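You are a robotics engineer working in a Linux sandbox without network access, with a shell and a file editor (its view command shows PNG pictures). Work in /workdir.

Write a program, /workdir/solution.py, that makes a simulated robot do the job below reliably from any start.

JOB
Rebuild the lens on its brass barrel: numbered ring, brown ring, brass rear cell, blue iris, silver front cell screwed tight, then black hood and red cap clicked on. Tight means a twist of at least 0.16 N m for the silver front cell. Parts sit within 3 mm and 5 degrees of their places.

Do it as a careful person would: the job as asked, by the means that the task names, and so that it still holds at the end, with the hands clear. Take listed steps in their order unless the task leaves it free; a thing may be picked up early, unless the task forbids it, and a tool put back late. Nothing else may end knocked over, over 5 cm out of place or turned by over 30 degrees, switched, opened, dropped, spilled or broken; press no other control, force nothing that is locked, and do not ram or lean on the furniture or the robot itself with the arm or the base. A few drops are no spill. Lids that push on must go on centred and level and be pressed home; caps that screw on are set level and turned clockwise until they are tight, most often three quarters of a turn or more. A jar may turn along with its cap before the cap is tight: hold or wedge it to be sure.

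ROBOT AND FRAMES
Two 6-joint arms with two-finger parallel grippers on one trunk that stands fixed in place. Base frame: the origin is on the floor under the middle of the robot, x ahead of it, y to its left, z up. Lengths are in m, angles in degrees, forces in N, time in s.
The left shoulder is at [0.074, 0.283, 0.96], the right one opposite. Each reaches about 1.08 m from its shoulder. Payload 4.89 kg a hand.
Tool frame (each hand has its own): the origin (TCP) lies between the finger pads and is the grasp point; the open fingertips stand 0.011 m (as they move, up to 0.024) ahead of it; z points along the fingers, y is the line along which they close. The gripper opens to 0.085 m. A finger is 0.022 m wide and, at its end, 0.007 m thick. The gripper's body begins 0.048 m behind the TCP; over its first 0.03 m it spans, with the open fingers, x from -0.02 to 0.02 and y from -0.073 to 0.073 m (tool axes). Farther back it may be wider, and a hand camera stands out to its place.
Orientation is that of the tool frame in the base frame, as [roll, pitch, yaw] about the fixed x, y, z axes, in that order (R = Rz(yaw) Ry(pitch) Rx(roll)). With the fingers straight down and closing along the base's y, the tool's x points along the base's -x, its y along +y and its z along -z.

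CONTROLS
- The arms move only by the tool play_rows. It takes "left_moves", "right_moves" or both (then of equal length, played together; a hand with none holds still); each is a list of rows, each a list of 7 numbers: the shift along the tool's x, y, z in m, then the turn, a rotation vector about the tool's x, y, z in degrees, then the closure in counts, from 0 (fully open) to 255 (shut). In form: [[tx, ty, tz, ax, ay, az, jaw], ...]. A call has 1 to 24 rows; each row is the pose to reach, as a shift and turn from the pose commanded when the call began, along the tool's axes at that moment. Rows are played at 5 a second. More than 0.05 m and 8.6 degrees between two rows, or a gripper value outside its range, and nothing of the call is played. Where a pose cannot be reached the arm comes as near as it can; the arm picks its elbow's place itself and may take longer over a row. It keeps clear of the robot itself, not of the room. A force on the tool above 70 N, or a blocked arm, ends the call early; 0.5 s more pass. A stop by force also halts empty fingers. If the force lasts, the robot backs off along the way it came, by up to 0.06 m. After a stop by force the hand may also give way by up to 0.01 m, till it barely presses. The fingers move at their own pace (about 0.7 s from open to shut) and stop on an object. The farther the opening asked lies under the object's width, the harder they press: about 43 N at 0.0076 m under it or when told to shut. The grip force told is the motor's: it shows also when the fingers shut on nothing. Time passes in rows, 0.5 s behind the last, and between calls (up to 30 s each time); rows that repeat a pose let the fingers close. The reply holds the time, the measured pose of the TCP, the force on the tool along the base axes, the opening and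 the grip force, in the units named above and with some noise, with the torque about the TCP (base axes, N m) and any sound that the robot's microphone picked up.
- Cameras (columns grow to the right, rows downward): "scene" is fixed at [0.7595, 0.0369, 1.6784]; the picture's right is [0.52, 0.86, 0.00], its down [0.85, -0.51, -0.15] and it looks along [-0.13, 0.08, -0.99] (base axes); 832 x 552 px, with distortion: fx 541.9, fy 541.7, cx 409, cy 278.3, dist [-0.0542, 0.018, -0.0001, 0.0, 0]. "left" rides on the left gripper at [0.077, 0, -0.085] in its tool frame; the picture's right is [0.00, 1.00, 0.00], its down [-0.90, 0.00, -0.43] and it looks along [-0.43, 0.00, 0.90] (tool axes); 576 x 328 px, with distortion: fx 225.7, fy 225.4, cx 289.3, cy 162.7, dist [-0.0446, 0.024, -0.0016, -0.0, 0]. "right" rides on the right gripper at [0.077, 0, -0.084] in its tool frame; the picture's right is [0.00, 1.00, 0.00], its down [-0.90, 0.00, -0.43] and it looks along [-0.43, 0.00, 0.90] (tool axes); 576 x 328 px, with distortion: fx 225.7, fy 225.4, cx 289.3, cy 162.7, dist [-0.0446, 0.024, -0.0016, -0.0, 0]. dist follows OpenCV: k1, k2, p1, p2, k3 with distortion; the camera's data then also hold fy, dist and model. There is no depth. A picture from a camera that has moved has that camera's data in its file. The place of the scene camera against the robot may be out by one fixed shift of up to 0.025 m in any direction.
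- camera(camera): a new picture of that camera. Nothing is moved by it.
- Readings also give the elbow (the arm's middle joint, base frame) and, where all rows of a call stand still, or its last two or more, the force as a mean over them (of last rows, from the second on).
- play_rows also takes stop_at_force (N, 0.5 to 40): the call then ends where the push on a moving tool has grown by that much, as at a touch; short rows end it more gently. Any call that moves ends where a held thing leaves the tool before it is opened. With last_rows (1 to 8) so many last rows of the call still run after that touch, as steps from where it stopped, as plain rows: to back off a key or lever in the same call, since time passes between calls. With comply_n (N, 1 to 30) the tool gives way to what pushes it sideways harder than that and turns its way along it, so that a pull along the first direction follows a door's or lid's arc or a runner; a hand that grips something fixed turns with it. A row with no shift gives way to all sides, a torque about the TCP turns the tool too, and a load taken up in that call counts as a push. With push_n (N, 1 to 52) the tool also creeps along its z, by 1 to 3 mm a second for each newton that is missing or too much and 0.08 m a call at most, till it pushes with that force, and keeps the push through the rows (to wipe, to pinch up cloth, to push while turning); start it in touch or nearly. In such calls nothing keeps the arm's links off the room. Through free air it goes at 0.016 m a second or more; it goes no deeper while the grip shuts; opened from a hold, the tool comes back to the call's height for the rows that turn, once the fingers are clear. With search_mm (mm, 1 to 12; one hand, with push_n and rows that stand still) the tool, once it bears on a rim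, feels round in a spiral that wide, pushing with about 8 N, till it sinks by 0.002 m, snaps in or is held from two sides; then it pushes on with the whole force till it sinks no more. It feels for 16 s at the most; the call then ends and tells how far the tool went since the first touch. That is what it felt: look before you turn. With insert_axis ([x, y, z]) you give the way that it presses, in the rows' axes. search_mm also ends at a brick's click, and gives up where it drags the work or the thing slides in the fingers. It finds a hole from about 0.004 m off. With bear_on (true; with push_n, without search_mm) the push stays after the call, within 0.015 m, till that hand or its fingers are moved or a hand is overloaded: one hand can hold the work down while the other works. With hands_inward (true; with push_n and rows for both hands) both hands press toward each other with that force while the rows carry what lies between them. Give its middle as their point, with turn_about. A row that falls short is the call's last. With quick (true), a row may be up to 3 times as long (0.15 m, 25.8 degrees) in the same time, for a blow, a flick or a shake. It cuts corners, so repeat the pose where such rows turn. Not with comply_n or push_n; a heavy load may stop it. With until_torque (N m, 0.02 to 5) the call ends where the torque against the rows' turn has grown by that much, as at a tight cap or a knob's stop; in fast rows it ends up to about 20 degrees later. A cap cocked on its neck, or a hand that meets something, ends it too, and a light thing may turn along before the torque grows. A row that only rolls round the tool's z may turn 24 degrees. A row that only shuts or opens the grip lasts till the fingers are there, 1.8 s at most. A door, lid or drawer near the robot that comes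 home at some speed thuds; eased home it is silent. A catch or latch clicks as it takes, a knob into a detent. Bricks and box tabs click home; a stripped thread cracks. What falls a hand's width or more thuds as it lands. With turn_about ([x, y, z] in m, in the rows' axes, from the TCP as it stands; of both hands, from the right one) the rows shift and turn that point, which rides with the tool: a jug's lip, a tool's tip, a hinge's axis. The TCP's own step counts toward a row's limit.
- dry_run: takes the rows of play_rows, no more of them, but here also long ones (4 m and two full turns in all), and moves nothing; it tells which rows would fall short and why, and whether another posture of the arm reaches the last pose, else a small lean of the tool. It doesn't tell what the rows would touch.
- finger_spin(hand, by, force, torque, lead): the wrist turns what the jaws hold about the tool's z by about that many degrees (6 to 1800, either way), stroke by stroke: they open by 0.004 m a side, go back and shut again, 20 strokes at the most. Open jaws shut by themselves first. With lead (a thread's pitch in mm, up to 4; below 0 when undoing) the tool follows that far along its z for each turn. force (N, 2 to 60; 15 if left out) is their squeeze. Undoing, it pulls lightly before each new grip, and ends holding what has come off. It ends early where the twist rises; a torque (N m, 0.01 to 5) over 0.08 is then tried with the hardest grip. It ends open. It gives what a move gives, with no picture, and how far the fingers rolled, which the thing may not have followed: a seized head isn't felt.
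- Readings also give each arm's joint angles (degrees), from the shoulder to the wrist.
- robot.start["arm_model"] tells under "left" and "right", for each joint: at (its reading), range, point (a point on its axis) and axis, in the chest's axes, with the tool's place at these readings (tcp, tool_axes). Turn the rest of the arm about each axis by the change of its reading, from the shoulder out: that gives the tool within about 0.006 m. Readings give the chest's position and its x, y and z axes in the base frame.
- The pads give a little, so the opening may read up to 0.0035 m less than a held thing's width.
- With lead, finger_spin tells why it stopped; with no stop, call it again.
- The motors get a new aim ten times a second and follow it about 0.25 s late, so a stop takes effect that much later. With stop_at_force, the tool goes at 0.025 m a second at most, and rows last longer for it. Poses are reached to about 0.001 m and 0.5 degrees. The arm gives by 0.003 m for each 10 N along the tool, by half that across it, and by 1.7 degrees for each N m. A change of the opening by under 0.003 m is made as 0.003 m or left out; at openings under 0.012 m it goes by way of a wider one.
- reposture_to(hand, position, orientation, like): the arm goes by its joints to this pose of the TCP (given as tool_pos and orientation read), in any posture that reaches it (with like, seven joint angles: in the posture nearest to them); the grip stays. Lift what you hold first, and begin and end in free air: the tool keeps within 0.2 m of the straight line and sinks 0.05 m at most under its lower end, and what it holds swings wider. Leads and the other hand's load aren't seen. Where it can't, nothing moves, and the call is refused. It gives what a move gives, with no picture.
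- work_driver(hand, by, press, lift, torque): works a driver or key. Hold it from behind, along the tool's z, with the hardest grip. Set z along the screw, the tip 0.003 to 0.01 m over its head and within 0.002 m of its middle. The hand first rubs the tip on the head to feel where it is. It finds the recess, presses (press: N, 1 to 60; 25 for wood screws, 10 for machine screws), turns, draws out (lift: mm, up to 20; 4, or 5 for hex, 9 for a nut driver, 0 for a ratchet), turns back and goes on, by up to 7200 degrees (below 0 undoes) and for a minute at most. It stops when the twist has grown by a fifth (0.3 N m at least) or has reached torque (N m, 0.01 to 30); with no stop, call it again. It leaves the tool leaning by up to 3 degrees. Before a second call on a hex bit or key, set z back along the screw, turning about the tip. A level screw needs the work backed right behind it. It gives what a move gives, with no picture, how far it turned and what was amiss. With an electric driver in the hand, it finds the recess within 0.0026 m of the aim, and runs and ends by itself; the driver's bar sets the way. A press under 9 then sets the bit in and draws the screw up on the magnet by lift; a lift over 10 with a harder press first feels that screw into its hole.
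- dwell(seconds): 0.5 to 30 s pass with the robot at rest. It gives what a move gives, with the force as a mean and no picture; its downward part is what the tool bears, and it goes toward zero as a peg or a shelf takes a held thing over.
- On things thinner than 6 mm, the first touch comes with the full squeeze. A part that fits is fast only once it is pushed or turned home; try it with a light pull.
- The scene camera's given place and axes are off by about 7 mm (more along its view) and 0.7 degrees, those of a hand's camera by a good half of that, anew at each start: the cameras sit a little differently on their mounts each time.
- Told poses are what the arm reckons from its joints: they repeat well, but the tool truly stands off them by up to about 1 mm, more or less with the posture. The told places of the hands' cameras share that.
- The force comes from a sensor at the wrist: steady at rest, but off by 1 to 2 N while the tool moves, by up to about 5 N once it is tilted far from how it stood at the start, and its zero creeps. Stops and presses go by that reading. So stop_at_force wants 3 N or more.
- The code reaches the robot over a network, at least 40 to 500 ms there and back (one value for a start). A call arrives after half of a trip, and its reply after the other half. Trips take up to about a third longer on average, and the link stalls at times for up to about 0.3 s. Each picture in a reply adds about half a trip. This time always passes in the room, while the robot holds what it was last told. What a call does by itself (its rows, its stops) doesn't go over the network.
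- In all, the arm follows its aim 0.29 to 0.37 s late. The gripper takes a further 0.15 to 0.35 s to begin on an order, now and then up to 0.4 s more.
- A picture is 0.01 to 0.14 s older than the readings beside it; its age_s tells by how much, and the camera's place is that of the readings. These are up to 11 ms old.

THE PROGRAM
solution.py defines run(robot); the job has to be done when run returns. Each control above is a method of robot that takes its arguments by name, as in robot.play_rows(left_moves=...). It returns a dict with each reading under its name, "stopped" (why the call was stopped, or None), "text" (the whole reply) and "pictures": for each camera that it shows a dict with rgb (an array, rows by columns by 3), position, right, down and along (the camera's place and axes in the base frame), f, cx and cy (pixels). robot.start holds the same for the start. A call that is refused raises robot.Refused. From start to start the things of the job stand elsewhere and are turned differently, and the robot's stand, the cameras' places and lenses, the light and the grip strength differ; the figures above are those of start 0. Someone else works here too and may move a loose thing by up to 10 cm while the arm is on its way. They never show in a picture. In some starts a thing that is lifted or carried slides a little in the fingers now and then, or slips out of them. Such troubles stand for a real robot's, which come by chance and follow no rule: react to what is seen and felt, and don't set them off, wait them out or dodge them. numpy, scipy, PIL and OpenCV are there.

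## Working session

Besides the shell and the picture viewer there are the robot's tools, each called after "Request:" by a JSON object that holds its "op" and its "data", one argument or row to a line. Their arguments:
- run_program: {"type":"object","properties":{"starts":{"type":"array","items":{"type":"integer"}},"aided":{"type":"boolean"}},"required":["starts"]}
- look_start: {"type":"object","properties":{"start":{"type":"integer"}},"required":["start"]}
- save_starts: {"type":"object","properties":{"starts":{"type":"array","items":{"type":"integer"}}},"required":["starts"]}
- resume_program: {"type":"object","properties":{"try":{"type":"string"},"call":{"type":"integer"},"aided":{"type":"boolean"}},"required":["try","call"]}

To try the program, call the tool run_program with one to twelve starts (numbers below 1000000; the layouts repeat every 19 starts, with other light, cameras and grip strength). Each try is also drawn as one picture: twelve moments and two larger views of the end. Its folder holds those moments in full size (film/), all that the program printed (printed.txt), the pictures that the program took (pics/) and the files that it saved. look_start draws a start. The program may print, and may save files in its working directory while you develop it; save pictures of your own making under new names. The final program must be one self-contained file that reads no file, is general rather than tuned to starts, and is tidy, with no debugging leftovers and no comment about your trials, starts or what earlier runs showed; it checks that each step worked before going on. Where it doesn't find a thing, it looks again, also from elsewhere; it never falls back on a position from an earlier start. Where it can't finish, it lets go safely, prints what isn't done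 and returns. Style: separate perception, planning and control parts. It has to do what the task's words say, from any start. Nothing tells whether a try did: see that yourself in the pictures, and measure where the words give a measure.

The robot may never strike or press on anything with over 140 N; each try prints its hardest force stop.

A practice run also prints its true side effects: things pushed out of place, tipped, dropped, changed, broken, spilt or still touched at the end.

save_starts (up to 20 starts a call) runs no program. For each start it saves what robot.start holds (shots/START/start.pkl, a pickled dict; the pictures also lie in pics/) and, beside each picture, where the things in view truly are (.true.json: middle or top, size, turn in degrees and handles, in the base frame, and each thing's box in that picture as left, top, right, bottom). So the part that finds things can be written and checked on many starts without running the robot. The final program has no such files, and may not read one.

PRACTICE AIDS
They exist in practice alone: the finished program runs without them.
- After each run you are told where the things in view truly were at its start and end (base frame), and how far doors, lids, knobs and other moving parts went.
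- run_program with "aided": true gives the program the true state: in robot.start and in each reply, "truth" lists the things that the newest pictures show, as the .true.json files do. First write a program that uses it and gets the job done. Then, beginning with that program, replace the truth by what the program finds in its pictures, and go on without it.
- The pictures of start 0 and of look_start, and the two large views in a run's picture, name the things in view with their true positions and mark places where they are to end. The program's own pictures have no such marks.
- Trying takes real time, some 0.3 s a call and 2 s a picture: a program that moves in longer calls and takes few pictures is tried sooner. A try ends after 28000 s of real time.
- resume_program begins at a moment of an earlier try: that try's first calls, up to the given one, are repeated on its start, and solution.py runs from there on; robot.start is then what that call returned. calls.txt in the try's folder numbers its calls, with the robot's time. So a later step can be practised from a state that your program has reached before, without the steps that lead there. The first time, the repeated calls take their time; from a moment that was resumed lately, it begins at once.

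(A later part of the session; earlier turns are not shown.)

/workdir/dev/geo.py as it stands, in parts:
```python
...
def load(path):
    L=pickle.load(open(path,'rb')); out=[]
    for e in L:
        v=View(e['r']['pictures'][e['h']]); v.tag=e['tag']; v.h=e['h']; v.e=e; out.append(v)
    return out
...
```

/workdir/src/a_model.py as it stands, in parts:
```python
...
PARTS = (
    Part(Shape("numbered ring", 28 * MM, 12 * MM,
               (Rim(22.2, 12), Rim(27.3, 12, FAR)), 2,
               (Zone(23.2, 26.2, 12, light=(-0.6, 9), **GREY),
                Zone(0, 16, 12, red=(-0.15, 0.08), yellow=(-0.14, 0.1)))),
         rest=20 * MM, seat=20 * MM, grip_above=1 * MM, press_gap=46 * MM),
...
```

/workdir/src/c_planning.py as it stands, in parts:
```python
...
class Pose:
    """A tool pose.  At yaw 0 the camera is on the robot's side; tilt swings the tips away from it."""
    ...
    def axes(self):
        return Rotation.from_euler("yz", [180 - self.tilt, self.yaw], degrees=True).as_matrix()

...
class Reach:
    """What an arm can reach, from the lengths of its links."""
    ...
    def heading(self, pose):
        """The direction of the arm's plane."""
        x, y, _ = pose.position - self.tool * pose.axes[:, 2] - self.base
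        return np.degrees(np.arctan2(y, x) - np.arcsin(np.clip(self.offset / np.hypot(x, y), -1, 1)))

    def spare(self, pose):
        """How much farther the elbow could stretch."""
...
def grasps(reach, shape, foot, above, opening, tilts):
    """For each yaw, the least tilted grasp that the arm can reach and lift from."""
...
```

```bash
cd /workdir && cat src/c_planning.py && cat dev/base.py && cat dev/t_start.py
```

```text
# ---------------------------------------------------------------------------
# Planning
# ---------------------------------------------------------------------------

WIDEST = 85 * MM
FINGER_HALF_WIDTH = 11 * MM
TRAVEL_HEIGHT = 0.135  # of the hand's lowest point over the bench


@dataclass(frozen=True)
class Pose:
    """A tool pose.  At yaw 0 the camera is on the robot's side; tilt swings the tips away from it."""
    position: np.ndarray
    yaw: float = 0.0
    tilt: float = 0.0

    @property
    def axes(self):
        return Rotation.from_euler("yz", [180 - self.tilt, self.yaw], degrees=True).as_matrix()

    def moved(self, shift):
        return replace(self, position=self.position + shift)

    def at_height(self, z):
        return self.moved(UP * (z - self.position[2]))

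    def toward(self, other, share):
        return Pose(*(a + (b - a) * share for a, b in zip((self.position, self.yaw, self.tilt),
                                                          (other.position, other.yaw, other.tilt))))

    def place(self, points):
        """Tool-frame points in the base frame."""
        return self.position + points @ self.axes.T


class Reach:
    """What an arm can reach, from the lengths of its links."""

    def __init__(self, model, chest_position, chest_axes):
        points = np.array(chest_position) + np.array(model["point"] + [model["tcp"]]) @ np.array(chest_axes)
        side = np.array(model["axis"][1]) @ np.array(chest_axes)
        links = np.diff(points[[1, 3, 4, 5, 6, 7]], axis=0)
        lengths = np.linalg.norm(links - np.outer(links @ side, side), axis=1)
        self.base = points[0]
        self.stretch = lengths[0] + lengths[1]
        self.wrist, self.tool = np.linalg.norm(links[3:], axis=1)
        self.offset = (points[6] - points[0]) @ side
        self.roll_limit = min(np.abs(model["range"][6])) - 8

    def heading(self, pose):
        """The direction of the arm's plane."""
        x, y, _ = pose.position - self.tool * pose.axes[:, 2] - self.base
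        return np.degrees(np.arctan2(y, x) - np.arcsin(np.clip(self.offset / np.hypot(x, y), -1, 1)))

    def spare(self, pose):
        """How much farther the elbow could stretch."""
        heading = np.radians(self.heading(pose))
        side = np.array([-np.sin(heading), np.cos(heading), 0])
        forward = np.cross(pose.axes[:, 2], side)
        wrist = (pose.position - self.tool * pose.axes[:, 2] - self.base
                 - self.wrist * forward / np.linalg.norm(forward))
        return self.stretch - np.linalg.norm(wrist - (wrist @ side) * side)

    def allows(self, *poses, spare=10 * MM):
        return all(self.spare(pose) >= spare and abs(pose.yaw - self.heading(pose)) <= self.roll_limit
                   for pose in poses)

    def facing(self, position):
        """Fingers straight down at a position, with the wrist in the middle of its range."""
        return Pose(position, self.heading(Pose(position)))

    def nearest(self, position):
        """Like `facing`, drawn in toward the shoulder as far as needed."""
        inward = (self.base - position) * [1, 1, 0]
        poses = (self.facing(position + inward * share) for share in np.arange(0, 0.9, 0.01))
        return next(pose for pose in poses if self.allows(pose, spare=20 * MM))


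def tips_ahead(opening):
    """How far the fingertips stand ahead of the TCP."""
    return np.interp(opening / MM, [0, 11, 25, 38, 52, 62, 72, 85],
                     [23.8, 24.2, 23.9, 22.8, 20.5, 18.4, 15.4, 11.0]) * MM


def finger_points(opening, side):
    """Points on the outside of one finger, in the tool frame."""
    half, tip = opening / 2, tips_ahead(opening)
    sections = [(0.011, half, tip), (0.011, half + 0.008, tip), (0.011, half + 0.015, tip - 0.022),
                (0.014, half + 0.022, tip - 0.04), (0.02, half + 0.034, -0.045), (0.02, half, -0.045)]
    return np.array([(x * k, y * side, z) for x, y, z in sections for k in (-1, 0, 1)])


def hand_points(opening):
    """Points on the underside of the hand and its camera, in the tool frame."""
    camera = [(x, y, z) for x, z in ((0.055, -0.08), (0.1, -0.068)) for y in (-0.025, 0, 0.025)]
    body = circle(0.04, -0.06, np.radians(np.arange(0, 360, 45)))
    return np.vstack([finger_points(opening, 1), finger_points(opening, -1), camera, body])


def column(shape, foot):
    """Points that wrap a standing thing."""
    angles = np.radians(np.arange(0, 360, 20))
    return foot + np.vstack([circle(shape.radius + 3 * MM, z, angles) for z in (-2 * MM, shape.height + 2 * MM)])


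def raised_for_travel(pose, opening, bench_z):
    lowest = pose.place(hand_points(opening))[:, 2].min()
    return pose.moved(UP * (bench_z + TRAVEL_HEIGHT - lowest))


def grasp_pose(shape, foot, above, yaw, tilt=0.0):
    """The pose that takes a standing thing with the fingers' lowest corner `above` its foot."""
    axes = Pose(foot, yaw, tilt).axes
    slope = axes[2, 0]
    aim = np.array([-FINGER_HALF_WIDTH * slope, 0, tips_ahead(2 * shape.radius)])
    corner_drop = FINGER_HALF_WIDTH * abs(slope) * (1 - abs(slope))
    return Pose(foot + UP * (above + corner_drop) - axes @ aim, yaw, tilt)


def clearance(points, posts):
    """The least gap between points and upright posts, given as rows of x, y, radius and top."""
    beside = np.linalg.norm(points[:, None, :2] - posts[:, :2], axis=2) - posts[:, 2]
    return np.maximum(beside, points[:, None, 2] - posts[:, 3]).min()


def crowding(pose, opening, bench_z, posts, clutter_at):
    """A cost for how near the hand comes to known things and to whatever else is seen."""
    points = pose.place(hand_points(opening))
    low = points[points[:, 2] < bench_z + 45 * MM]
    weights = 1 / (1 + (low[:, 2] - bench_z) / (10 * MM))
    seen = np.nan_to_num(clutter_at(low * [1, 1, 0] + UP * bench_z), nan=0.15)
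    gap = clearance(points, posts)
    return (max(0, 1 - gap / (20 * MM)) * 4 + 20 * (gap < 3 * MM)
            + 6 * (seen * weights).sum() / weights.sum())


def grasps(reach, shape, foot, above, opening, tilts):
    """For each yaw, the least tilted grasp that the arm can reach and lift from."""
    heading = reach.facing(foot).yaw
    for yaw in heading + np.arange(-165, 166, 15):
        outward = 1 if abs(yaw - heading) < 90 else -1
        for tilt in tilts:
            pose = grasp_pose(shape, foot, above, yaw, outward * tilt)
            if (reach.allows(pose, pose.moved(UP * 60 * MM), spare=8 * MM)
                    and pose.place(hand_points(opening))[:, 2].min() > foot[2]):
                yield pose
                break


def free_spots(shape, region, posts, clutter_at):
    """Feet inside the convex hull of `region` (bench points) with bare wood around, and their gaps."""
    hull = cv2.convexHull(region[:, :2].astype(np.float32))
    low, high = region.min(0), region.max(0)
    patch = circle(np.linspace(0, shape.radius + 20 * MM, 6)[:, None], 0.0,
                   np.radians(np.arange(0, 360, 15))).reshape(-1, 3)
    for x in np.arange(low[0], high[0], 12 * MM):
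        for y in np.arange(low[1], high[1], 12 * MM):
            foot = np.array([x, y, low[2]])
            gap = clearance(foot[None], posts) - shape.radius
            if gap > 22 * MM and cv2.pointPolygonTest(hull, (float(x), float(y)), True) > 0:
                if np.nan_to_num(clutter_at(foot + patch), nan=0.2).mean() < 0.03:
                    yield foot, gap


import numpy as np, pickle, cv2
from scipy.spatial.transform import Rotation as Rot
def pose(r,h):
    return np.array(r[h+'_tool_pos'],float), Rot.from_euler('xyz',r[h+'_orientation'],degrees=True).as_matrix()
def down(yaw=0.,tilt=0.):
    R=Rot.from_euler('z',yaw,degrees=True).as_matrix()@np.diag([-1.,1,-1])
    return R@Rot.from_euler('y',-tilt,degrees=True).as_matrix()
def ahead(w): return 0.011+np.sqrt(.05715**2-(w/2-.005)**2)-.0431
def extra(r):
    return [l for l in r['text'].split('\n') if not any(k in l for k in ('tool_pos','orientation:','wrist_force','moment:','grip_width','grasp_force','joint angles','elbow:','chest','time_s','joints allow','right_mean','left_mean','stopped in'))]
class X:
    def __init__(s,robot):
        s.robot=robot; s.r=robot.start; s.jaw={'left':0,'right':0}; s.log=[]
    def say(s,h,t):
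        r=s.r; print(t,h[0],r[h+'_tool_pos'],r[h+'_orientation'],'F',r[h+'_wrist_force'],'M',r[h+'_moment'],'w',r[h+'_grip_width'],r[h+'_grasp_force'],(r['stopped'] or '')[:70],extra(r))
    def rows(s,h,rows,**kw):
        s.r=s.robot.play_rows(**{h+'_moves':[[float(v) for v in r] for r in rows]},**kw); return s.r
    def go(s,h,p,R,step=0.03,astep=8,**kw):
        p=np.array(p,float)
        for it in range(10):
            p0,R0=pose(s.r,h)
            d=R0.T@(p-p0); rv=Rot.from_matrix(R0.T@R).as_rotvec(degrees=True)
            n=int(max(1,np.ceil(np.linalg.norm(d)/step),np.ceil(np.linalg.norm(rv)/astep)))
            s.rows(h,[list(d*k/n)+list(rv*k/n)+[s.jaw[h]] for k in range(1,min(n,24)+1)],**kw)
            if n<=24 or s.r['stopped']: break
        return s.r
    def dz(s,h,dz,step=0.001,**kw):
        p0,R0=pose(s.r,h); d=R0.T@[0,0,dz]; n=int(min(24,max(1,np.ceil(abs(dz)/step))))
        return s.rows(h,[list(d*k/n)+[0,0,0,s.jaw[h]] for k in range(1,n+1)],**kw)
    def fine(s,h,p,R):
        for k in (3,2,1,0): s.go(h,np.array(p)+[0,0,.0015*k],R)
    def grip(s,h,j):
        s.jaw[h]=j; return s.rows(h,[[0,0,0,0,0,0,j]]*2)
    def wait(s): s.r=s.robot.dwell(seconds=.5); return s.r
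    def snap(s,h,tag=''):
        r=s.robot.camera(camera=h)
        s.log.append(dict(tag=tag,h=h,r=dict(r),state={k:v for k,v in s.r.items() if k!='pictures'})); s.save()
        return r
    def save(s,name='log.pkl'):
        pickle.dump(s.log,open(name,'wb'))
def truth(r,name):
    return [t for t in r['truth'] if t['name']==name][0]
import sys,json,pickle,time; sys.path.insert(0,'dev')
exec(open('src/a_model.py').read()+open('src/b_perception.py').read())
names=['numbered aperture ring','brown focus ring','brass rear cell','blue iris','silver front cell','short black hood','red slip cap']
t0=time.time(); bad=0; M={}
for s in range(int(sys.argv[1]),int(sys.argv[2])):
    d=pickle.load(open(f'shots/{s}/start.pkl','rb')); v=View(d['pictures']['scene'])
    T={t['name']:t for t in json.load(open(f'shots/{s}/pics/000_scene.true.json'))['things']}
    c=np.array([.75,0,.74]); b=find_shape(v,BARREL,c,.5); E=[]
    R=[find_shape(v,p.shape,c,.5,not_at=b and b.foot) for p in PARTS]
    E=np.array([(r.foot[:2]-T[n]['centre'][:2]) if r and n in T else [np.nan]*2 for r,n in zip(R,names)]); m=np.nanmedian(E,0)
    msg=[(p.name,'none' if r is None else 'wrong') for p,r,e in zip(PARTS,R,E) if r is None or not np.linalg.norm(e-m)<.012]
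    for p,r in zip(PARTS,R):
        if r: M.setdefault(p.name,[]).append(r.match)
    if s<19 or msg or not b: print(s,b and (np.round(b.foot[:2]-m,3).tolist(),round(b.match,2)),np.round(m,3),msg)
print({k:np.round(np.percentile(v,[0,50]),2).tolist() for k,v in M.items()},time.time()-t0)
```

```bash
cd /workdir && python3 -c "
import pickle,numpy as np
d=pickle.load(open('shots/0/start.pkl','rb'))
print(d.keys())
for s in ('left','right'):
    m=d['arm_model'][s]
    for k in m: print(s,k,m[k])
print(d['text'])
"; cat shots/0/pics/000_scene.true.json | head -60; cat solution.py
```

```text
dict_keys(['stopped', 'text', 'time_s', 'left_tool_pos', 'left_orientation', 'left_wrist_force', 'left_moment', 'left_grip_width', 'left_grasp_force', 'left_joint angles', 'left_elbow', 'right_tool_pos', 'right_orientation', 'right_wrist_force', 'right_moment', 'right_grip_width', 'right_grasp_force', 'right_joint angles', 'right_elbow', 'chest position', 'chest axes', 'pictures', 'arm_model'])
left at [-5.82, 12.51, 0.0, 88.47, 100.99, 89.98, -5.78]
left range [[-170.0, 170.0], [-95.0, 112.0], [0.0, 0.0], [2.0, 164.0], [-66.0, 273.0], [-170.0, 170.0], [-175.0, 175.0]]
left point [[0.06, 0.42, 0.0], [0.074, 0.2827, 0.0], [0.074, 0.2827, 0.0], [0.1523, 0.4224, 0.4149], [0.5351, 0.4614, 0.3402], [0.548, 0.3351, 0.3402], [0.6475, 0.3452, 0.2403]]
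left axis [[0.0, 0.0, -1.0], [-0.1015, 0.9948, 0.0], [0.0, 0.0, 0.0], [-0.1015, 0.9948, 0.0], [0.1015, -0.9948, 0.0], [0.9948, 0.1015, 0.0002], [-0.0002, 0.0003, 1.0]]
left slides [False, False, False, False, False, False, False]
left tcp [0.6476, 0.3451, 0.0982]
left tool_axes [[-1.0, -0.0007, -0.0002], [-0.0007, 1.0, -0.0003], [0.0002, -0.0003, -1.0]]
right at [18.61, 11.77, 0.0, 95.37, 107.16, 89.97, 18.6]
right range [[-170.0, 170.0], [-95.0, 112.0], [0.0, 0.0], [2.0, 164.0], [-66.0, 273.0], [-170.0, 170.0], [-175.0, 175.0]]
right point [[0.06, -0.42, 0.0], [0.016, -0.2892, 0.0], [0.016, -0.2892, 0.0], [0.1399, -0.3857, 0.4161], [0.4949, -0.2661, 0.3006], [0.4544, -0.1458, 0.3006], [0.5492, -0.1138, 0.2006]]
right axis [[0.0, 0.0, 1.0], [-0.3192, 0.9477, 0.0], [0.0, 0.0, 0.0], [-0.3192, 0.9477, 0.0], [0.3192, -0.9477, 0.0], [-0.9477, -0.3192, -0.0005], [0.0002, 0.0007, -1.0]]
right slides [False, False, False, False, False, False, False]
right tcp [0.5492, -0.1137, 0.0586]
right tool_axes [[-1.0, -0.0002, -0.0002], [-0.0002, 1.0, 0.0007], [0.0002, 0.0007, -1.0]]
time_s: 0.0
left_tool_pos: [0.6472, 0.3451, 1.0582]
left_orientation: [-180.0, 0.0, -179.9]
left_wrist_force: [0.0, 0.0, 0.0]
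left_moment: [0.0, 0.0, 0.0]
left_grip_width: 0.0852
left_grasp_force: 0.1
left_joint angles: [-5.8, 12.5, 0.0, 88.5, 101.0, 90.0, -5.8]
left_elbow: [0.1519, 0.4219, 1.375]
right_tool_pos: [0.5494, -0.1135, 1.0185]
right_orientation: [-180.0, 0.0, 180.0]
right_wrist_force: [0.0, 0.0, 0.0]
right_moment: [0.0, 0.0, 0.0]
right_grip_width: 0.0852
right_grasp_force: 0.1
right_joint angles: [18.6, 11.8, 0.0, 95.4, 107.2, 90.0, 18.6]
right_elbow: [0.1399, -0.386, 1.3761]
chest position: [-0.0, 0.0, 0.96]
chest axes: [[1.0, 0.0004, 0.0], [-0.0004, 1.0, 0.0], [0.0, 0.0, 1.0]]
{"time_s": 0.0, "things": [{"name": "numbered aperture ring", "centre": [0.711, 0.03, 0.746], "size": [0.056, 0.056, 0.012], "yaw": -18.0, "tilt": 0, "foot_top_z": [0.74, 0.752], "box": [383, 314, 417, 348]}, {"name": "brown focus ring", "centre": [0.872, 0.069, 0.75], "size": [0.056, 0.056, 0.02], "yaw": -27.0, "tilt": 0, "foot_top_z": [0.74, 0.76], "box": [451, 384, 488, 421]}, {"name": "brass rear cell", "centre": [0.898, -0.02, 0.749], "size": [0.022, 0.022, 0.019], "yaw": -135.0, "tilt": 0, "foot_top_z": [0.74, 0.759], "box": [425, 437, 439, 453]}, {"name": "blue iris", "centre": [0.546, 0.147, 0.747], "size": [0.031, 0.031, 0.014], "yaw": -65.0, "tilt": 0, "foot_top_z": [0.74, 0.754], "box": [400, 205, 418, 224]}, {"name": "silver front cell", "centre": [0.643, 0.249, 0.755], "size": [0.052, 0.052, 0.03], "yaw": -147.0, "tilt": 0, "foot_top_z": [0.74, 0.77], "box": [474, 215, 505, 248]}, {"name": "short black hood", "centre": [0.802, -0.058, 0.752], "size": [0.055, 0.055, 0.024], "yaw": -38.0, "tilt": 0, "foot_top_z": [0.74, 0.764], "box": [365, 389, 399, 423]}, {"name": "red slip cap", "centre": [0.745, 0.222, 0.746], "size": [0.056, 0.056, 0.012], "yaw": -57.0, "tilt": 0, "foot_top_z": [0.74, 0.751],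 "box": [491, 273, 524, 307]}, {"name": "drying dish", "centre": [0.799, 0.333, 0.761], "size": [0.096, 0.094, 0.042], "yaw": -45.0, "tilt": 0, "foot_top_z": [0.74, 0.782], "box": [552, 252, 614, 310]}, {"name": "silica gel jar lid", "centre": [0.926, 0.474, 0.84], "size": [0.078, 0.078, 0.014], "yaw": -30.0, "tilt": 0, "foot_top_z": [0.833, 0.847], "box": [692, 273, 745, 324]}, {"name": "silica gel jar", "centre": [0.926, 0.474, 0.792], "size": [0.08, 0.08, 0.104], "yaw": -30.0, "tilt": 0, "foot_top_z": [0.74, 0.844], "box": [664, 275, 721, 329]}]}import numpy as np, pickle, cv2
from scipy.spatial.transform import Rotation as Rot
def pose(r,h):
    return np.array(r[h+'_tool_pos'],float), Rot.from_euler('xyz',r[h+'_orientation'],degrees=True).as_matrix()
def down(yaw=0.,tilt=0.):
    R=Rot.from_euler('z',yaw,degrees=True).as_matrix()@np.diag([-1.,1,-1])
    return R@Rot.from_euler('y',-tilt,degrees=True).as_matrix()
def ahead(w): return 0.011+np.sqrt(.05715**2-(w/2-.005)**2)-.0431
def extra(r):
    return [l for l in r['text'].split('\n') if not any(k in l for k in ('tool_pos','orientation:','wrist_force','moment:','grip_width','grasp_force','joint angles','elbow:','chest','time_s','joints allow','right_mean','left_mean','stopped in'))]
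class X:
    def __init__(s,robot):
        s.robot=robot; s.r=robot.start; s.jaw={'left':0,'right':0}; s.log=[]
    def say(s,h,t):
        r=s.r; print(t,h[0],r[h+'_tool_pos'],r[h+'_orientation'],'F',r[h+'_wrist_force'],'M',r[h+'_moment'],'w',r[h+'_grip_width'],r[h+'_grasp_force'],(r['stopped'] or '')[:70],extra(r))
    def rows(s,h,rows,**kw):
        s.r=s.robot.play_rows(**{h+'_moves':[[float(v) for v in r] for r in rows]},**kw); return s.r
    def go(s,h,p,R,step=0.03,astep=8,**kw):
        p=np.array(p,float)
        for it in range(10):
            p0,R0=pose(s.r,h)
            d=R0.T@(p-p0); rv=Rot.from_matrix(R0.T@R).as_rotvec(degrees=True)
            n=int(max(1,np.ceil(np.linalg.norm(d)/step),np.ceil(np.linalg.norm(rv)/astep)))
            s.rows(h,[list(d*k/n)+list(rv*k/n)+[s.jaw[h]] for k in range(1,min(n,24)+1)],**kw)
            if n<=24 or s.r['stopped']: break
        return s.r
    def dz(s,h,dz,step=0.001,**kw):
        p0,R0=pose(s.r,h); d=R0.T@[0,0,dz]; n=int(min(24,max(1,np.ceil(abs(dz)/step))))
        return s.rows(h,[list(d*k/n)+[0,0,0,s.jaw[h]] for k in range(1,n+1)],**kw)
    def fine(s,h,p,R):
        for k in (3,2,1,0): s.go(h,np.array(p)+[0,0,.0015*k],R)
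    def grip(s,h,j):
        s.jaw[h]=j; return s.rows(h,[[0,0,0,0,0,0,j]]*2)
    def wait(s): s.r=s.robot.dwell(seconds=.5); return s.r
    def snap(s,h,tag=''):
        r=s.robot.camera(camera=h)
        s.log.append(dict(tag=tag,h=h,r=dict(r),state={k:v for k,v in s.r.items() if k!='pictures'})); s.save()
        return r
    def save(s,name='log.pkl'):
        pickle.dump(s.log,open(name,'wb'))
def truth(r,name):
    return [t for t in r['truth'] if t['name']==name][0]
def run(robot):
    x=X(robot)
    h='left'
    B={'left':np.array([.7852,.1138])}
    x.grip(h,0); x.dz(h,.06,.01); x.snap(h,'front after')
    for n,w,low,yaw,c,top in [('short black hood',.055,.003,-45,[.802,-.058],.082),('red slip cap',.056,.002,-45,[.745,.222],.095)]:
        R=down(yaw)
        x.go(h,[c[0],c[1],.88],R)
        for k in range(2):
            c=np.array(truth(x.snap(h,n+' above'),n)['centre'])+[.0005,.0005,0]
            x.go(h,[c[0],c[1],.84-.02*k],R)
        z=.74+low+ahead(w)
        x.fine(h,[c[0],c[1],z],R); x.snap(h,n+' around')
        x.grip(h,255); x.wait(); x.say(h,n+' gripped'); x.snap(h,n+' gripped')
        lift=x.r[h+'_tool_pos'][2]-.74
        Z=lambda: f"{x.r[h+'_tool_pos'][2]-lift-.74:.4f}"
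        x.dz(h,top+.02,.02); x.wait(); x.snap(h,n+' lifted')
        x.go(h,[*B[h],.74+top+.02+lift],R); x.fine(h,[*B[h],.74+top+.005+lift],R); x.snap(h,n+' over')
        for k in range(5):
            x.dz(h,-.02,.001,stop_at_force=6); x.say(h,"  down "+Z())
            if x.r['stopped']: break
        t=truth(x.snap(h,n+' down'),n); print(t['centre'],t['tilt'],t['foot_top_z'])
        for f in (5,10,15,20,25,30,35,40,45):
            x.rows(h,[[0,0,0,0,0,0,255]]*5,push_n=f); x.say(h,f"  push {f} "+Z()); t=truth(x.r,n); print(t['centre'],t['tilt'],t['foot_top_z'])
        x.wait(); x.say(h,'rest '+Z()); x.snap(h,n+' pushed')
        x.dz(h,.002,.001); x.say(h,'pull '+Z())
        x.grip(h,0); x.dz(h,.04,.01); print(truth(x.snap(h,n+' after'),n))
        x.go(h,[*B[h],.90],R)
```

View /workdir/start0/pics/000_scene.png

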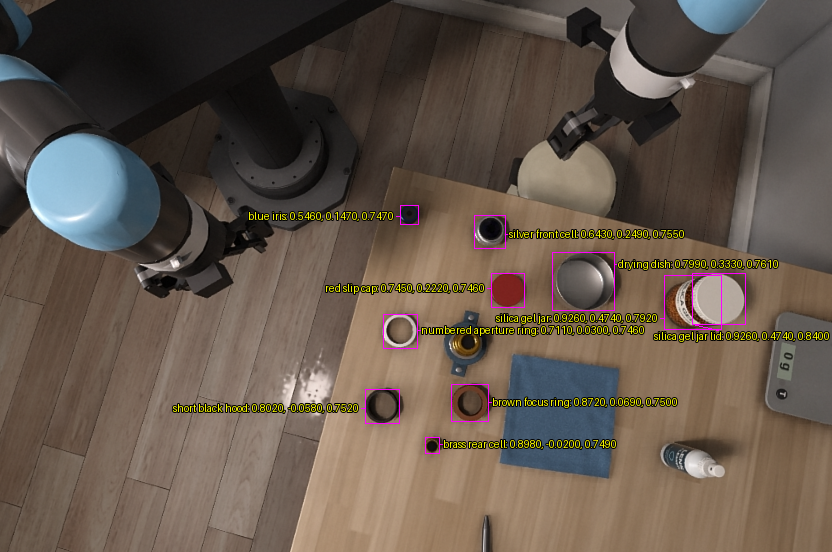

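```bash
cd /workdir && python3 - <<'E'
s=open('src/c_planning.py').read()
old=s[s.index("        side = np.array(model[\"axis\"][1])"):s.index("        self.roll_limit")]
new='''        axes = np.array(model["axis"]) @ np.array(chest_axes)
        links = np.diff(points[[1, 3, 4]], axis=0)
        self.base = points[0]
        self.stretch = np.linalg.norm(np.cross(links, axes[1]), axis=1).sum()
        self.wrist, self.tool = np.abs(axes[[5, 6]] @ (points[7] - points[5]))
        self.offset = (points[6] - points[0]) @ axes[1]
'''
s=s.replace(old,new)
open('src/c_planning.py','w').write(s)
E
cat > dev/t_reach.py <<'E'
import pickle
exec(open('src/a_model.py').read()+open('src/b_perception.py').read()+open('src/c_planning.py').read())
d=pickle.load(open('shots/0/start.pkl','rb'))
R={s:Reach(d['arm_model'][s],d['chest position'],d['chest axes']) for s in ('left','right')}
for s in R:
    r=R[s]; print(s,r.stretch,r.wrist,r.tool,r.offset,r.stretch-r.spare(Pose(np.array(d[s+'_tool_pos']))), r.heading(Pose(np.array(d[s+'_tool_pos']))))
for p in [(0.888,-.02,.789),(.888,-.02,.879),(.898,-.02,.789)]:
    print(p,R['right'].spare(Pose(np.array(p))),R['left'].spare(Pose(np.array(p))))
for s in R:
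  for g in grasps(R[s],PARTS[2].shape,np.array([1.05,-.131,.74]),.0095,.04,range(0,50,5)): print(s,g, R[s].spare(g))
E
python3 dev/t_reach.py; python3 dev/t_start.py 0 57
```

```text
left 0.8169307198430455 0.1000486960155327 0.2420169200027072 -0.1340423114467664 0.5856597678551785 5.814367739854367
right 0.8170362700127691 0.09996729601412485 0.24204143000662878 0.13403312144529597 0.5507820799812623 18.63980233244666
(0.888, -0.02, 0.789) 0.004320376039265161 -0.014238931147981915
(0.888, -0.02, 0.879) -0.008430011381174274 -0.026707848697436587
(0.898, -0.02, 0.789) -0.00475581145267534 -0.023139992710346613
right Pose(position=array([ 1.04339522, -0.13391391,  0.77575368]), yaw=np.float64(-156.19378581869844), tilt=-30) 0.01005292224816845
right Pose(position=array([ 1.04331617, -0.13637513,  0.77543973]), yaw=np.float64(-141.19378581869844), tilt=-35) 0.016162180670982962
right Pose(position=array([ 1.0441022 , -0.13906016,  0.77492837]), yaw=np.float64(-126.19378581869846), tilt=-40) 0.009258436354643518
right Pose(position=array([ 1.04147303, -0.13007461,  0.77543973]), yaw=np.float64(-6.193785818698453), tilt=35) 0.0124465052396876
right Pose(position=array([ 1.0428661 , -0.13210518,  0.77575368]), yaw=np.float64(8.806214181301547), tilt=30) 0.009071283808460229
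right Pose(position=array([ 1.04339522, -0.13391391,  0.77575368]), yaw=np.float64(23.80621418130155), tilt=30) 0.01005292224816845
right Pose(position=array([ 1.04331617, -0.13637513,  0.77543973]), yaw=np.float64(38.80621418130155), tilt=35) 0.016162180670983073
right Pose(position=array([ 1.0441022 , -0.13906016,  0.77492837]), yaw=np.float64(53.80621418130155), tilt=40) 0.009258436354643629
right Pose(position=array([ 1.04147303, -0.13007461,  0.77543973]), yaw=np.float64(173.80621418130156), tilt=-35) 0.0124465052396876
0 ([0.786, 0.114], 0.95) [-0.003  0.019] []
1 ([0.785, 0.042], 0.9) [0.023 0.004] []
2 ([0.784, 0.042], 0.84) [ 0.003 -0.016] []
3 ([0.678, 0.076], 0.95) [-0.012 -0.011] []
4 ([0.855, 0.113], 0.86) [-0.01   0.005] []
5 ([0.714, -0.029], 0.9) [0.017 0.005] []
6 ([0.75, 0.005], 0.87) [-0.016  0.002] []
7 ([0.644, 0.042], 0.97) [0.006 0.014] []
8 ([0.713, 0.041], 0.81) [-0.011  0.022] []
9 ([0.643, 0.042], 0.92) [-0.002 -0.016] []
10 ([0.785, 0.042], 0.9) [-0.012  0.007] []
11 ([0.715, -0.029], 0.86) [0.001 0.012] []
12 ([0.715, -0.029], 0.67) [ 0.018 -0.02 ] []
13 ([0.643, 0.043], 0.75) [-0.021  0.012] []
14 ([0.713, -0.03], 0.85) [-0.011  0.007] [('brass rear cell', 'none')]
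15 ([0.735, 0.026], 0.77) [-0.029  0.   ] []
16 ([0.786, 0.043], 0.68) [-0.007  0.024] []
17 ([0.785, -0.024], 0.94) [-0.019 -0.014] []
18 ([0.857, 0.113], 0.7) [-0.005  0.019] []
44 ([0.749, 0.007], 0.75) [ 0.025 -0.003] [('blue iris', 'none')]
45 ([0.644, 0.043], 0.94) [-0.003 -0.018] [('silver front cell', 'none')]
{'numbered ring': [0.74, 0.97], 'brown ring': [0.76, 0.92], 'brass rear cell': [0.38, 0.72], 'blue iris': [0.5, 0.77], 'silver front cell': [0.61, 1.0], 'black hood': [0.63, 0.87], 'red cap': [0.65, 0.9]} 114.50267672538757
```

```bash
cd /workdir && python3 - <<'E'
import json,numpy as np,glob,pickle
names=['numbered aperture ring','brown focus ring','brass rear cell','blue iris','silver front cell','short black hood','red slip cap']
M={}
for s in range(19):
    T={}
    for f in glob.glob(f'shots/{s}/pics/*.true.json'):
        for t in json.load(open(f))['things']: T[t['name']]=t
    P=np.array([T[n]['centre'][:2] for n in names if n in T])
    for n,t in T.items():
        if n in names: continue
        d=np.linalg.norm(P-t['centre'][:2],axis=1).min()
        M.setdefault((n,tuple(t['size']),t['foot_top_z'][1]),[]).append(round(d,2))
    d=pickle.load(open(f'shots/{s}/start.pkl','rb'))
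    print(s,d['left_tool_pos'],d['left_orientation'],d['right_tool_pos'],d['right_orientation'],d['chest position'])
for k in sorted(M): print(k,sorted(map(float,M[k])))
E
cat runs/005_start0/printed.txt | cut -c1-260 | tail -70
```

```text
0 [0.6472, 0.3451, 1.0582] [-180.0, 0.0, -179.9] [0.5494, -0.1135, 1.0185] [-180.0, 0.0, 180.0] [-0.0, 0.0, 0.96]
1 [0.546, 0.3286, 1.0134] [-180.0, 0.0, -179.9] [0.5867, -0.2021, 1.0381] [-180.0, 0.0, -180.0] [0.0002, 0.0, 0.9601]
2 [0.5457, 0.2913, 1.0624] [-180.0, 0.0, -180.0] [0.6607, -0.2177, 1.0539] [180.0, 0.0, -179.9] [-0.0001, 0.0, 0.9603]
3 [0.5492, 0.3476, 1.0381] [179.9, 0.0, -180.0] [0.5418, -0.1401, 1.0025] [180.0, -0.1, -179.9] [-0.0, 0.0, 0.9599]
4 [0.585, 0.4204, 1.0696] [-180.0, 0.0, 180.0] [0.5368, -0.1626, 1.0523] [-180.0, 0.1, -180.0] [-0.0, 0.0, 0.9599]
5 [0.525, 0.1962, 1.0984] [180.0, 0.0, -179.9] [0.6061, -0.2881, 1.0742] [-179.9, 0.0, -179.9] [-0.0002, 0.0001, 0.9601]
6 [0.592, 0.3144, 1.0228] [179.9, 0.0, -180.0] [0.6255, -0.1908, 1.0126] [-180.0, 0.0, 180.0] [-0.0001, -0.0, 0.9599]
7 [0.4939, 0.2647, 1.1048] [180.0, 0.0, -180.0] [0.5433, -0.1378, 1.0286] [-180.0, 0.0, -180.0] [-0.0002, -0.0001, 0.9599]
silver front cell gripped l [0.644, 0.2491, 0.7653] [179.7, 0.2, -179.9] F [0.6, 0.6, 0.5] M [-0.07, 0.07, 0.02] w 0.0512 41.9  ['left_mean force: [0.89, 0.75, 0.34]']
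lifted l [0.6438, 0.249, 0.8602] [179.7, 0.2, -179.9] F [0.6, 0.0, -1.3] M [0.0, 0.09, 0.0] w 0.0512 42.6  ['left_mean force: [0.53, -0.13, -1.32]']
  down 0.0595 l [0.7849, 0.1137, 0.8248] [179.9, -0.3, -99.8] F [0.5, -0.2, -0.3] M [0.02, 0.07, 0.03] w 0.0512 41.9  []
  down 0.0549 l [0.7852, 0.1142, 0.8202] [179.9, -0.2, -99.8] F [0.9, 0.3, 0.8] M [0.09, 0.19, 0.03] w 0.0512 42.5 stopped in row 6 (left hand): the force on the tool changed by as much []
  rest 0.0549 l [0.7852, 0.1142, 0.8202] [179.9, -0.2, -99.8] F [1.3, 0.3, 0.4] M [0.03, 0.2, 0.02] w 0.0512 42.3  ['left_mean force: [1.27, 0.19, 0.34]']
{'name': 'silver front cell', 'centre': [0.785, 0.113, 0.81], 'size': [0.052, 0.052, 0.03], 'yaw': -66.0, 'tilt': 0, 'foot_top_z': [0.795, 0.826]}
  turn 0.0548 l [0.7855, 0.114, 0.8201] [179.9, -0.1, -139.7] F [-0.6, 0.2, 5.4] M [0.1, 0.28, 0.06] w 0.0512 41.6  []
  turn 0.0547 l [0.7855, 0.1138, 0.82] [180.0, -0.1, -179.8] F [-0.4, -1.1, 4.6] M [0.05, 0.08, 0.06] w 0.0508 42.2  []
  turn 0.0545 l [0.7853, 0.1134, 0.8198] [-179.9, 0.2, 140.2] F [2.8, -1.5, 4.2] M [0.03, 0.23, 0.06] w 0.0508 42.0  []
  turn 0.0544 l [0.7851, 0.1133, 0.8197] [-179.9, 0.2, 100.2] F [-0.9, -2.2, 4.0] M [0.18, 0.36, 0.05] w 0.0508 42.0  []
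{'name': 'silver front cell', 'centre': [0.785, 0.113, 0.81], 'size': [0.052, 0.052, 0.03], 'yaw': 134.0, 'tilt': 0, 'foot_top_z': [0.795, 0.825]}
  spin 0.0541 l [0.7852, 0.1137, 0.8194] [-179.4, 0.2, 100.1] F [1.2, -0.3, -0.5] M [0.03, 0.18, 0.01] w 0.0644 0.1  ['left_mean force: [1.41, -0.25, -0.48]', 'fingers rolled: 360.0', 'strokes: 3']
dict_keys(['stopped', 'text', 'time_s', 'left_tool_pos', 'left_orientation', 'left_wrist_force', 'left_mean force', 'left_moment', 'left_grip_width', 'left_grasp_force', 'left_joint angles', 'left_elbow', 'right_tool_pos', 'right_orientation', 'right_wrist_for
{'name': 'silver front cell', 'centre': [0.785, 0.113, 0.809], 'size': [0.052, 0.052, 0.03], 'yaw': 133.0, 'tilt': 0, 'foot_top_z': [0.794, 0.824]}Traceback (most recent call last):
  File "<stdin>", line 12, in <module>
KeyError: 'size'
```

```bash
cd /workdir && python3 - <<'E'
import json,numpy as np,glob,pickle
names=['numbered aperture ring','brown focus ring','brass rear cell','blue iris','silver front cell','short black hood','red slip cap']
M={}
for s in range(19):
    T={}
    for f in glob.glob(f'shots/{s}/pics/*.true.json'):
        for t in json.load(open(f))['things']: T[t['name']]=t
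    P=np.array([T[n]['centre'][:2] for n in names if n in T])
    for n,t in T.items():
        if n in names: continue
        if 'size' not in t: print(s,t); continue
        d=np.linalg.norm(P-t['centre'][:2],axis=1).min()
        M.setdefault((n,round(t['foot_top_z'][1],2)),[]).append(round(d,2))
for k in sorted(M): print(k,sorted(map(float,M[k])))
E
cat runs/006_start0/printed.txt | cut -c1-230 | tail -60
```

```text
8 {'name': 'lens cleaner pump head', 'centre': [1.047, 0.24, 0.875], 'handles': [[1.047, 0.24, 0.883]], 'moves': 'slides', 'axis': [0.0, 0.0, -1.0], 'now': -0.0, 'shut_open': [0.0, 0.005], 'box': [192, 314, 204, 329]}
9 {'name': 'lens cleaner pump head', 'centre': [0.976, 0.24, 0.875], 'handles': [[0.976, 0.24, 0.883]], 'moves': 'slides', 'axis': [0.0, 0.0, -1.0], 'now': -0.0, 'shut_open': [0.0, 0.005], 'box': [188, 264, 199, 276]}
11 {'name': 'lens cleaner pump head', 'centre': [1.047, 0.17, 0.875], 'handles': [[1.047, 0.17, 0.883]], 'moves': 'slides', 'axis': [0.0, 0.0, -1.0], 'now': -0.0, 'shut_open': [0.0, 0.005], 'box': [224, 300, 234, 313]}
13 {'name': 'lens cleaner pump head', 'centre': [0.976, 0.24, 0.875], 'handles': [[0.976, 0.24, 0.883]], 'moves': 'slides', 'axis': [0.0, 0.0, -1.0], 'now': -0.0, 'shut_open': [0.0, 0.005], 'box': [213, 272, 223, 283]}
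15 {'name': 'lens cloth', 'centre': [0.915, -0.052, 0.743], 'corners': [[1.013, -0.132, 0.745], [0.995, 0.046, 0.743], [0.816, 0.027, 0.744], [0.835, -0.15, 0.743]], 'top_z': 0.746, 'own_corners': [[0.816, 0.027, 0.744], [0.835, -0.15, 0.743], [1.013, -0.132, 0.745], [0.995, 0.046, 0.743]], 'lies_open': 1.0, 'box': [134, 236, 224, 286]}
('drying dish', 0.78) [0.12, 0.12, 0.12, 0.13, 0.13, 0.13, 0.13, 0.14, 0.14, 0.14, 0.15, 0.15, 0.15, 0.15, 0.15, 0.17, 0.17]
('dust brush', 0.77) [0.21]
('silica gel jar', 0.84) [0.31, 0.31, 0.31, 0.31, 0.32, 0.32, 0.32, 0.33, 0.34]
('silica gel jar lid', 0.85) [0.31, 0.31, 0.31, 0.31, 0.32, 0.32, 0.32, 0.33, 0.33, 0.33, 0.34, 0.34, 0.35, 0.36]
begin l [0.7848, 0.1134, 0.8228] [-179.4, 0.3, 100.5] F [1.0, -0.4, 0.0] M [0.04, 0.15, 0.01] w 0.0644 0.0  ['taken']
  spin 0.0573 l [0.7852, 0.1139, 0.8226] [-178.9, 0.2, 100.4] F [1.2, -0.5, 0.2] M [0.05, 0.16, 0.02] w 0.0644 0.1  ['left_mean force: [1.06, -0.24, -0.08]', 'fingers rolled: 360.0', 'strokes: 3']
{'name': 'silver front cell', 'centre': [0.785, 0.113, 0.808], 'size': [0.052, 0.052, 0.03], 'yaw': 134.0, 'tilt': 0, 'foot_top_z': [0.793, 0.824]}
  spin 0.0570 l [0.7854, 0.1141, 0.8223] [-178.2, -0.3, 100.6] F [0.6, -0.1, 0.1] M [0.02, 0.09, 0.02] w 0.0644 0.0  ['left_mean force: [0.42, 0.12, -0.4]', 'fingers rolled: 360.0', 'strokes: 3']
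{'name': 'silver front cell', 'centre': [0.785, 0.113, 0.808], 'size': [0.052, 0.052, 0.03], 'yaw': 134.0, 'tilt': 0, 'foot_top_z': [0.793, 0.823]}
  spin 0.0571 l [0.7851, 0.1138, 0.8224] [-179.8, -1.6, 135.0] F [0.3, 0.0, -0.1] M [0.0, 0.04, 0.02] w 0.0644 0.1 the twist at the wrist rose to the torque asked for ['left_mean force: [0.44, -0.04, -0.11]', 'fingers rolled: 182.
{'name': 'silver front cell', 'centre': [0.785, 0.113, 0.807], 'size': [0.052, 0.052, 0.03], 'yaw': -58.0, 'tilt': 0, 'foot_top_z': [0.792, 0.823]}
back l [0.7852, 0.1137, 0.8224] [178.7, -1.1, -165.0] F [1.0, -0.2, -0.6] M [0.03, 0.13, 0.02] w 0.0644 0.0  []
grip l [0.7853, 0.1133, 0.8225] [178.8, -1.2, -165.0] F [0.3, -0.2, -0.3] M [0.0, 0.03, 0.02] w 0.052 42.5  ['left_mean force: [0.28, -0.21, -0.29]']
  turn l [0.7852, 0.1133, 0.8225] [178.8, -1.2, -167.3] F [1.1, -0.4, -0.5] M [0.03, 0.16, 0.31] w 0.052 42.5  []
-60.0
  turn l [0.7852, 0.1133, 0.8225] [178.8, -1.1, -170.3] F [1.1, -0.1, -0.5] M [-0.04, 0.15, 0.32] w 0.052 42.2  []
-63.0
  turn l [0.7852, 0.1132, 0.8225] [178.8, -1.1, -173.2] F [0.8, -0.2, 0.1] M [-0.01, 0.11, 0.32] w 0.052 42.4  []
-66.0
  turn l [0.7853, 0.1134, 0.8225] [179.2, -1.2, -175.3] F [0.7, 0.5, -0.1] M [-0.17, 0.07, 0.78] w 0.052 42.9  []
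-66.0
  turn l [0.7855, 0.1134, 0.8224] [179.2, -1.4, -178.6] F [0.1, 0.3, -0.1] M [-0.2, -0.02, 0.66] w 0.052 42.1  []
-66.0
  turn l [0.7854, 0.1134, 0.8224] [179.4, -1.3, 177.9] F [0.8, -0.4, -0.4] M [-0.01, 0.1, 0.52] w 0.052 42.5  []
-66.0
  turn l [0.7854, 0.1134, 0.8224] [179.5, -1.3, 174.8] F [1.1, 0.3, -0.1] M [-0.08, 0.13, 0.28] w 0.0516 41.9  []
-66.0
  turn l [0.7852, 0.1134, 0.8225] [179.5, -1.3, 171.8] F [0.5, -0.4, -0.2] M [-0.21, 0.09, 0.33] w 0.0512 40.6  []
-66.0
  turn l [0.7854, 0.1134, 0.8225] [179.6, -1.2, 169.7] F [1.2, -0.2, -0.2] M [-0.08, 0.08, 0.81] w 0.0508 40.1  []
-66.0
  turn l [0.7855, 0.1134, 0.8224] [179.6, -1.5, 166.7] F [0.6, -0.2, -0.2] M [-0.03, 0.07, 1.01] w 0.0516 41.3  []
-66.0
```

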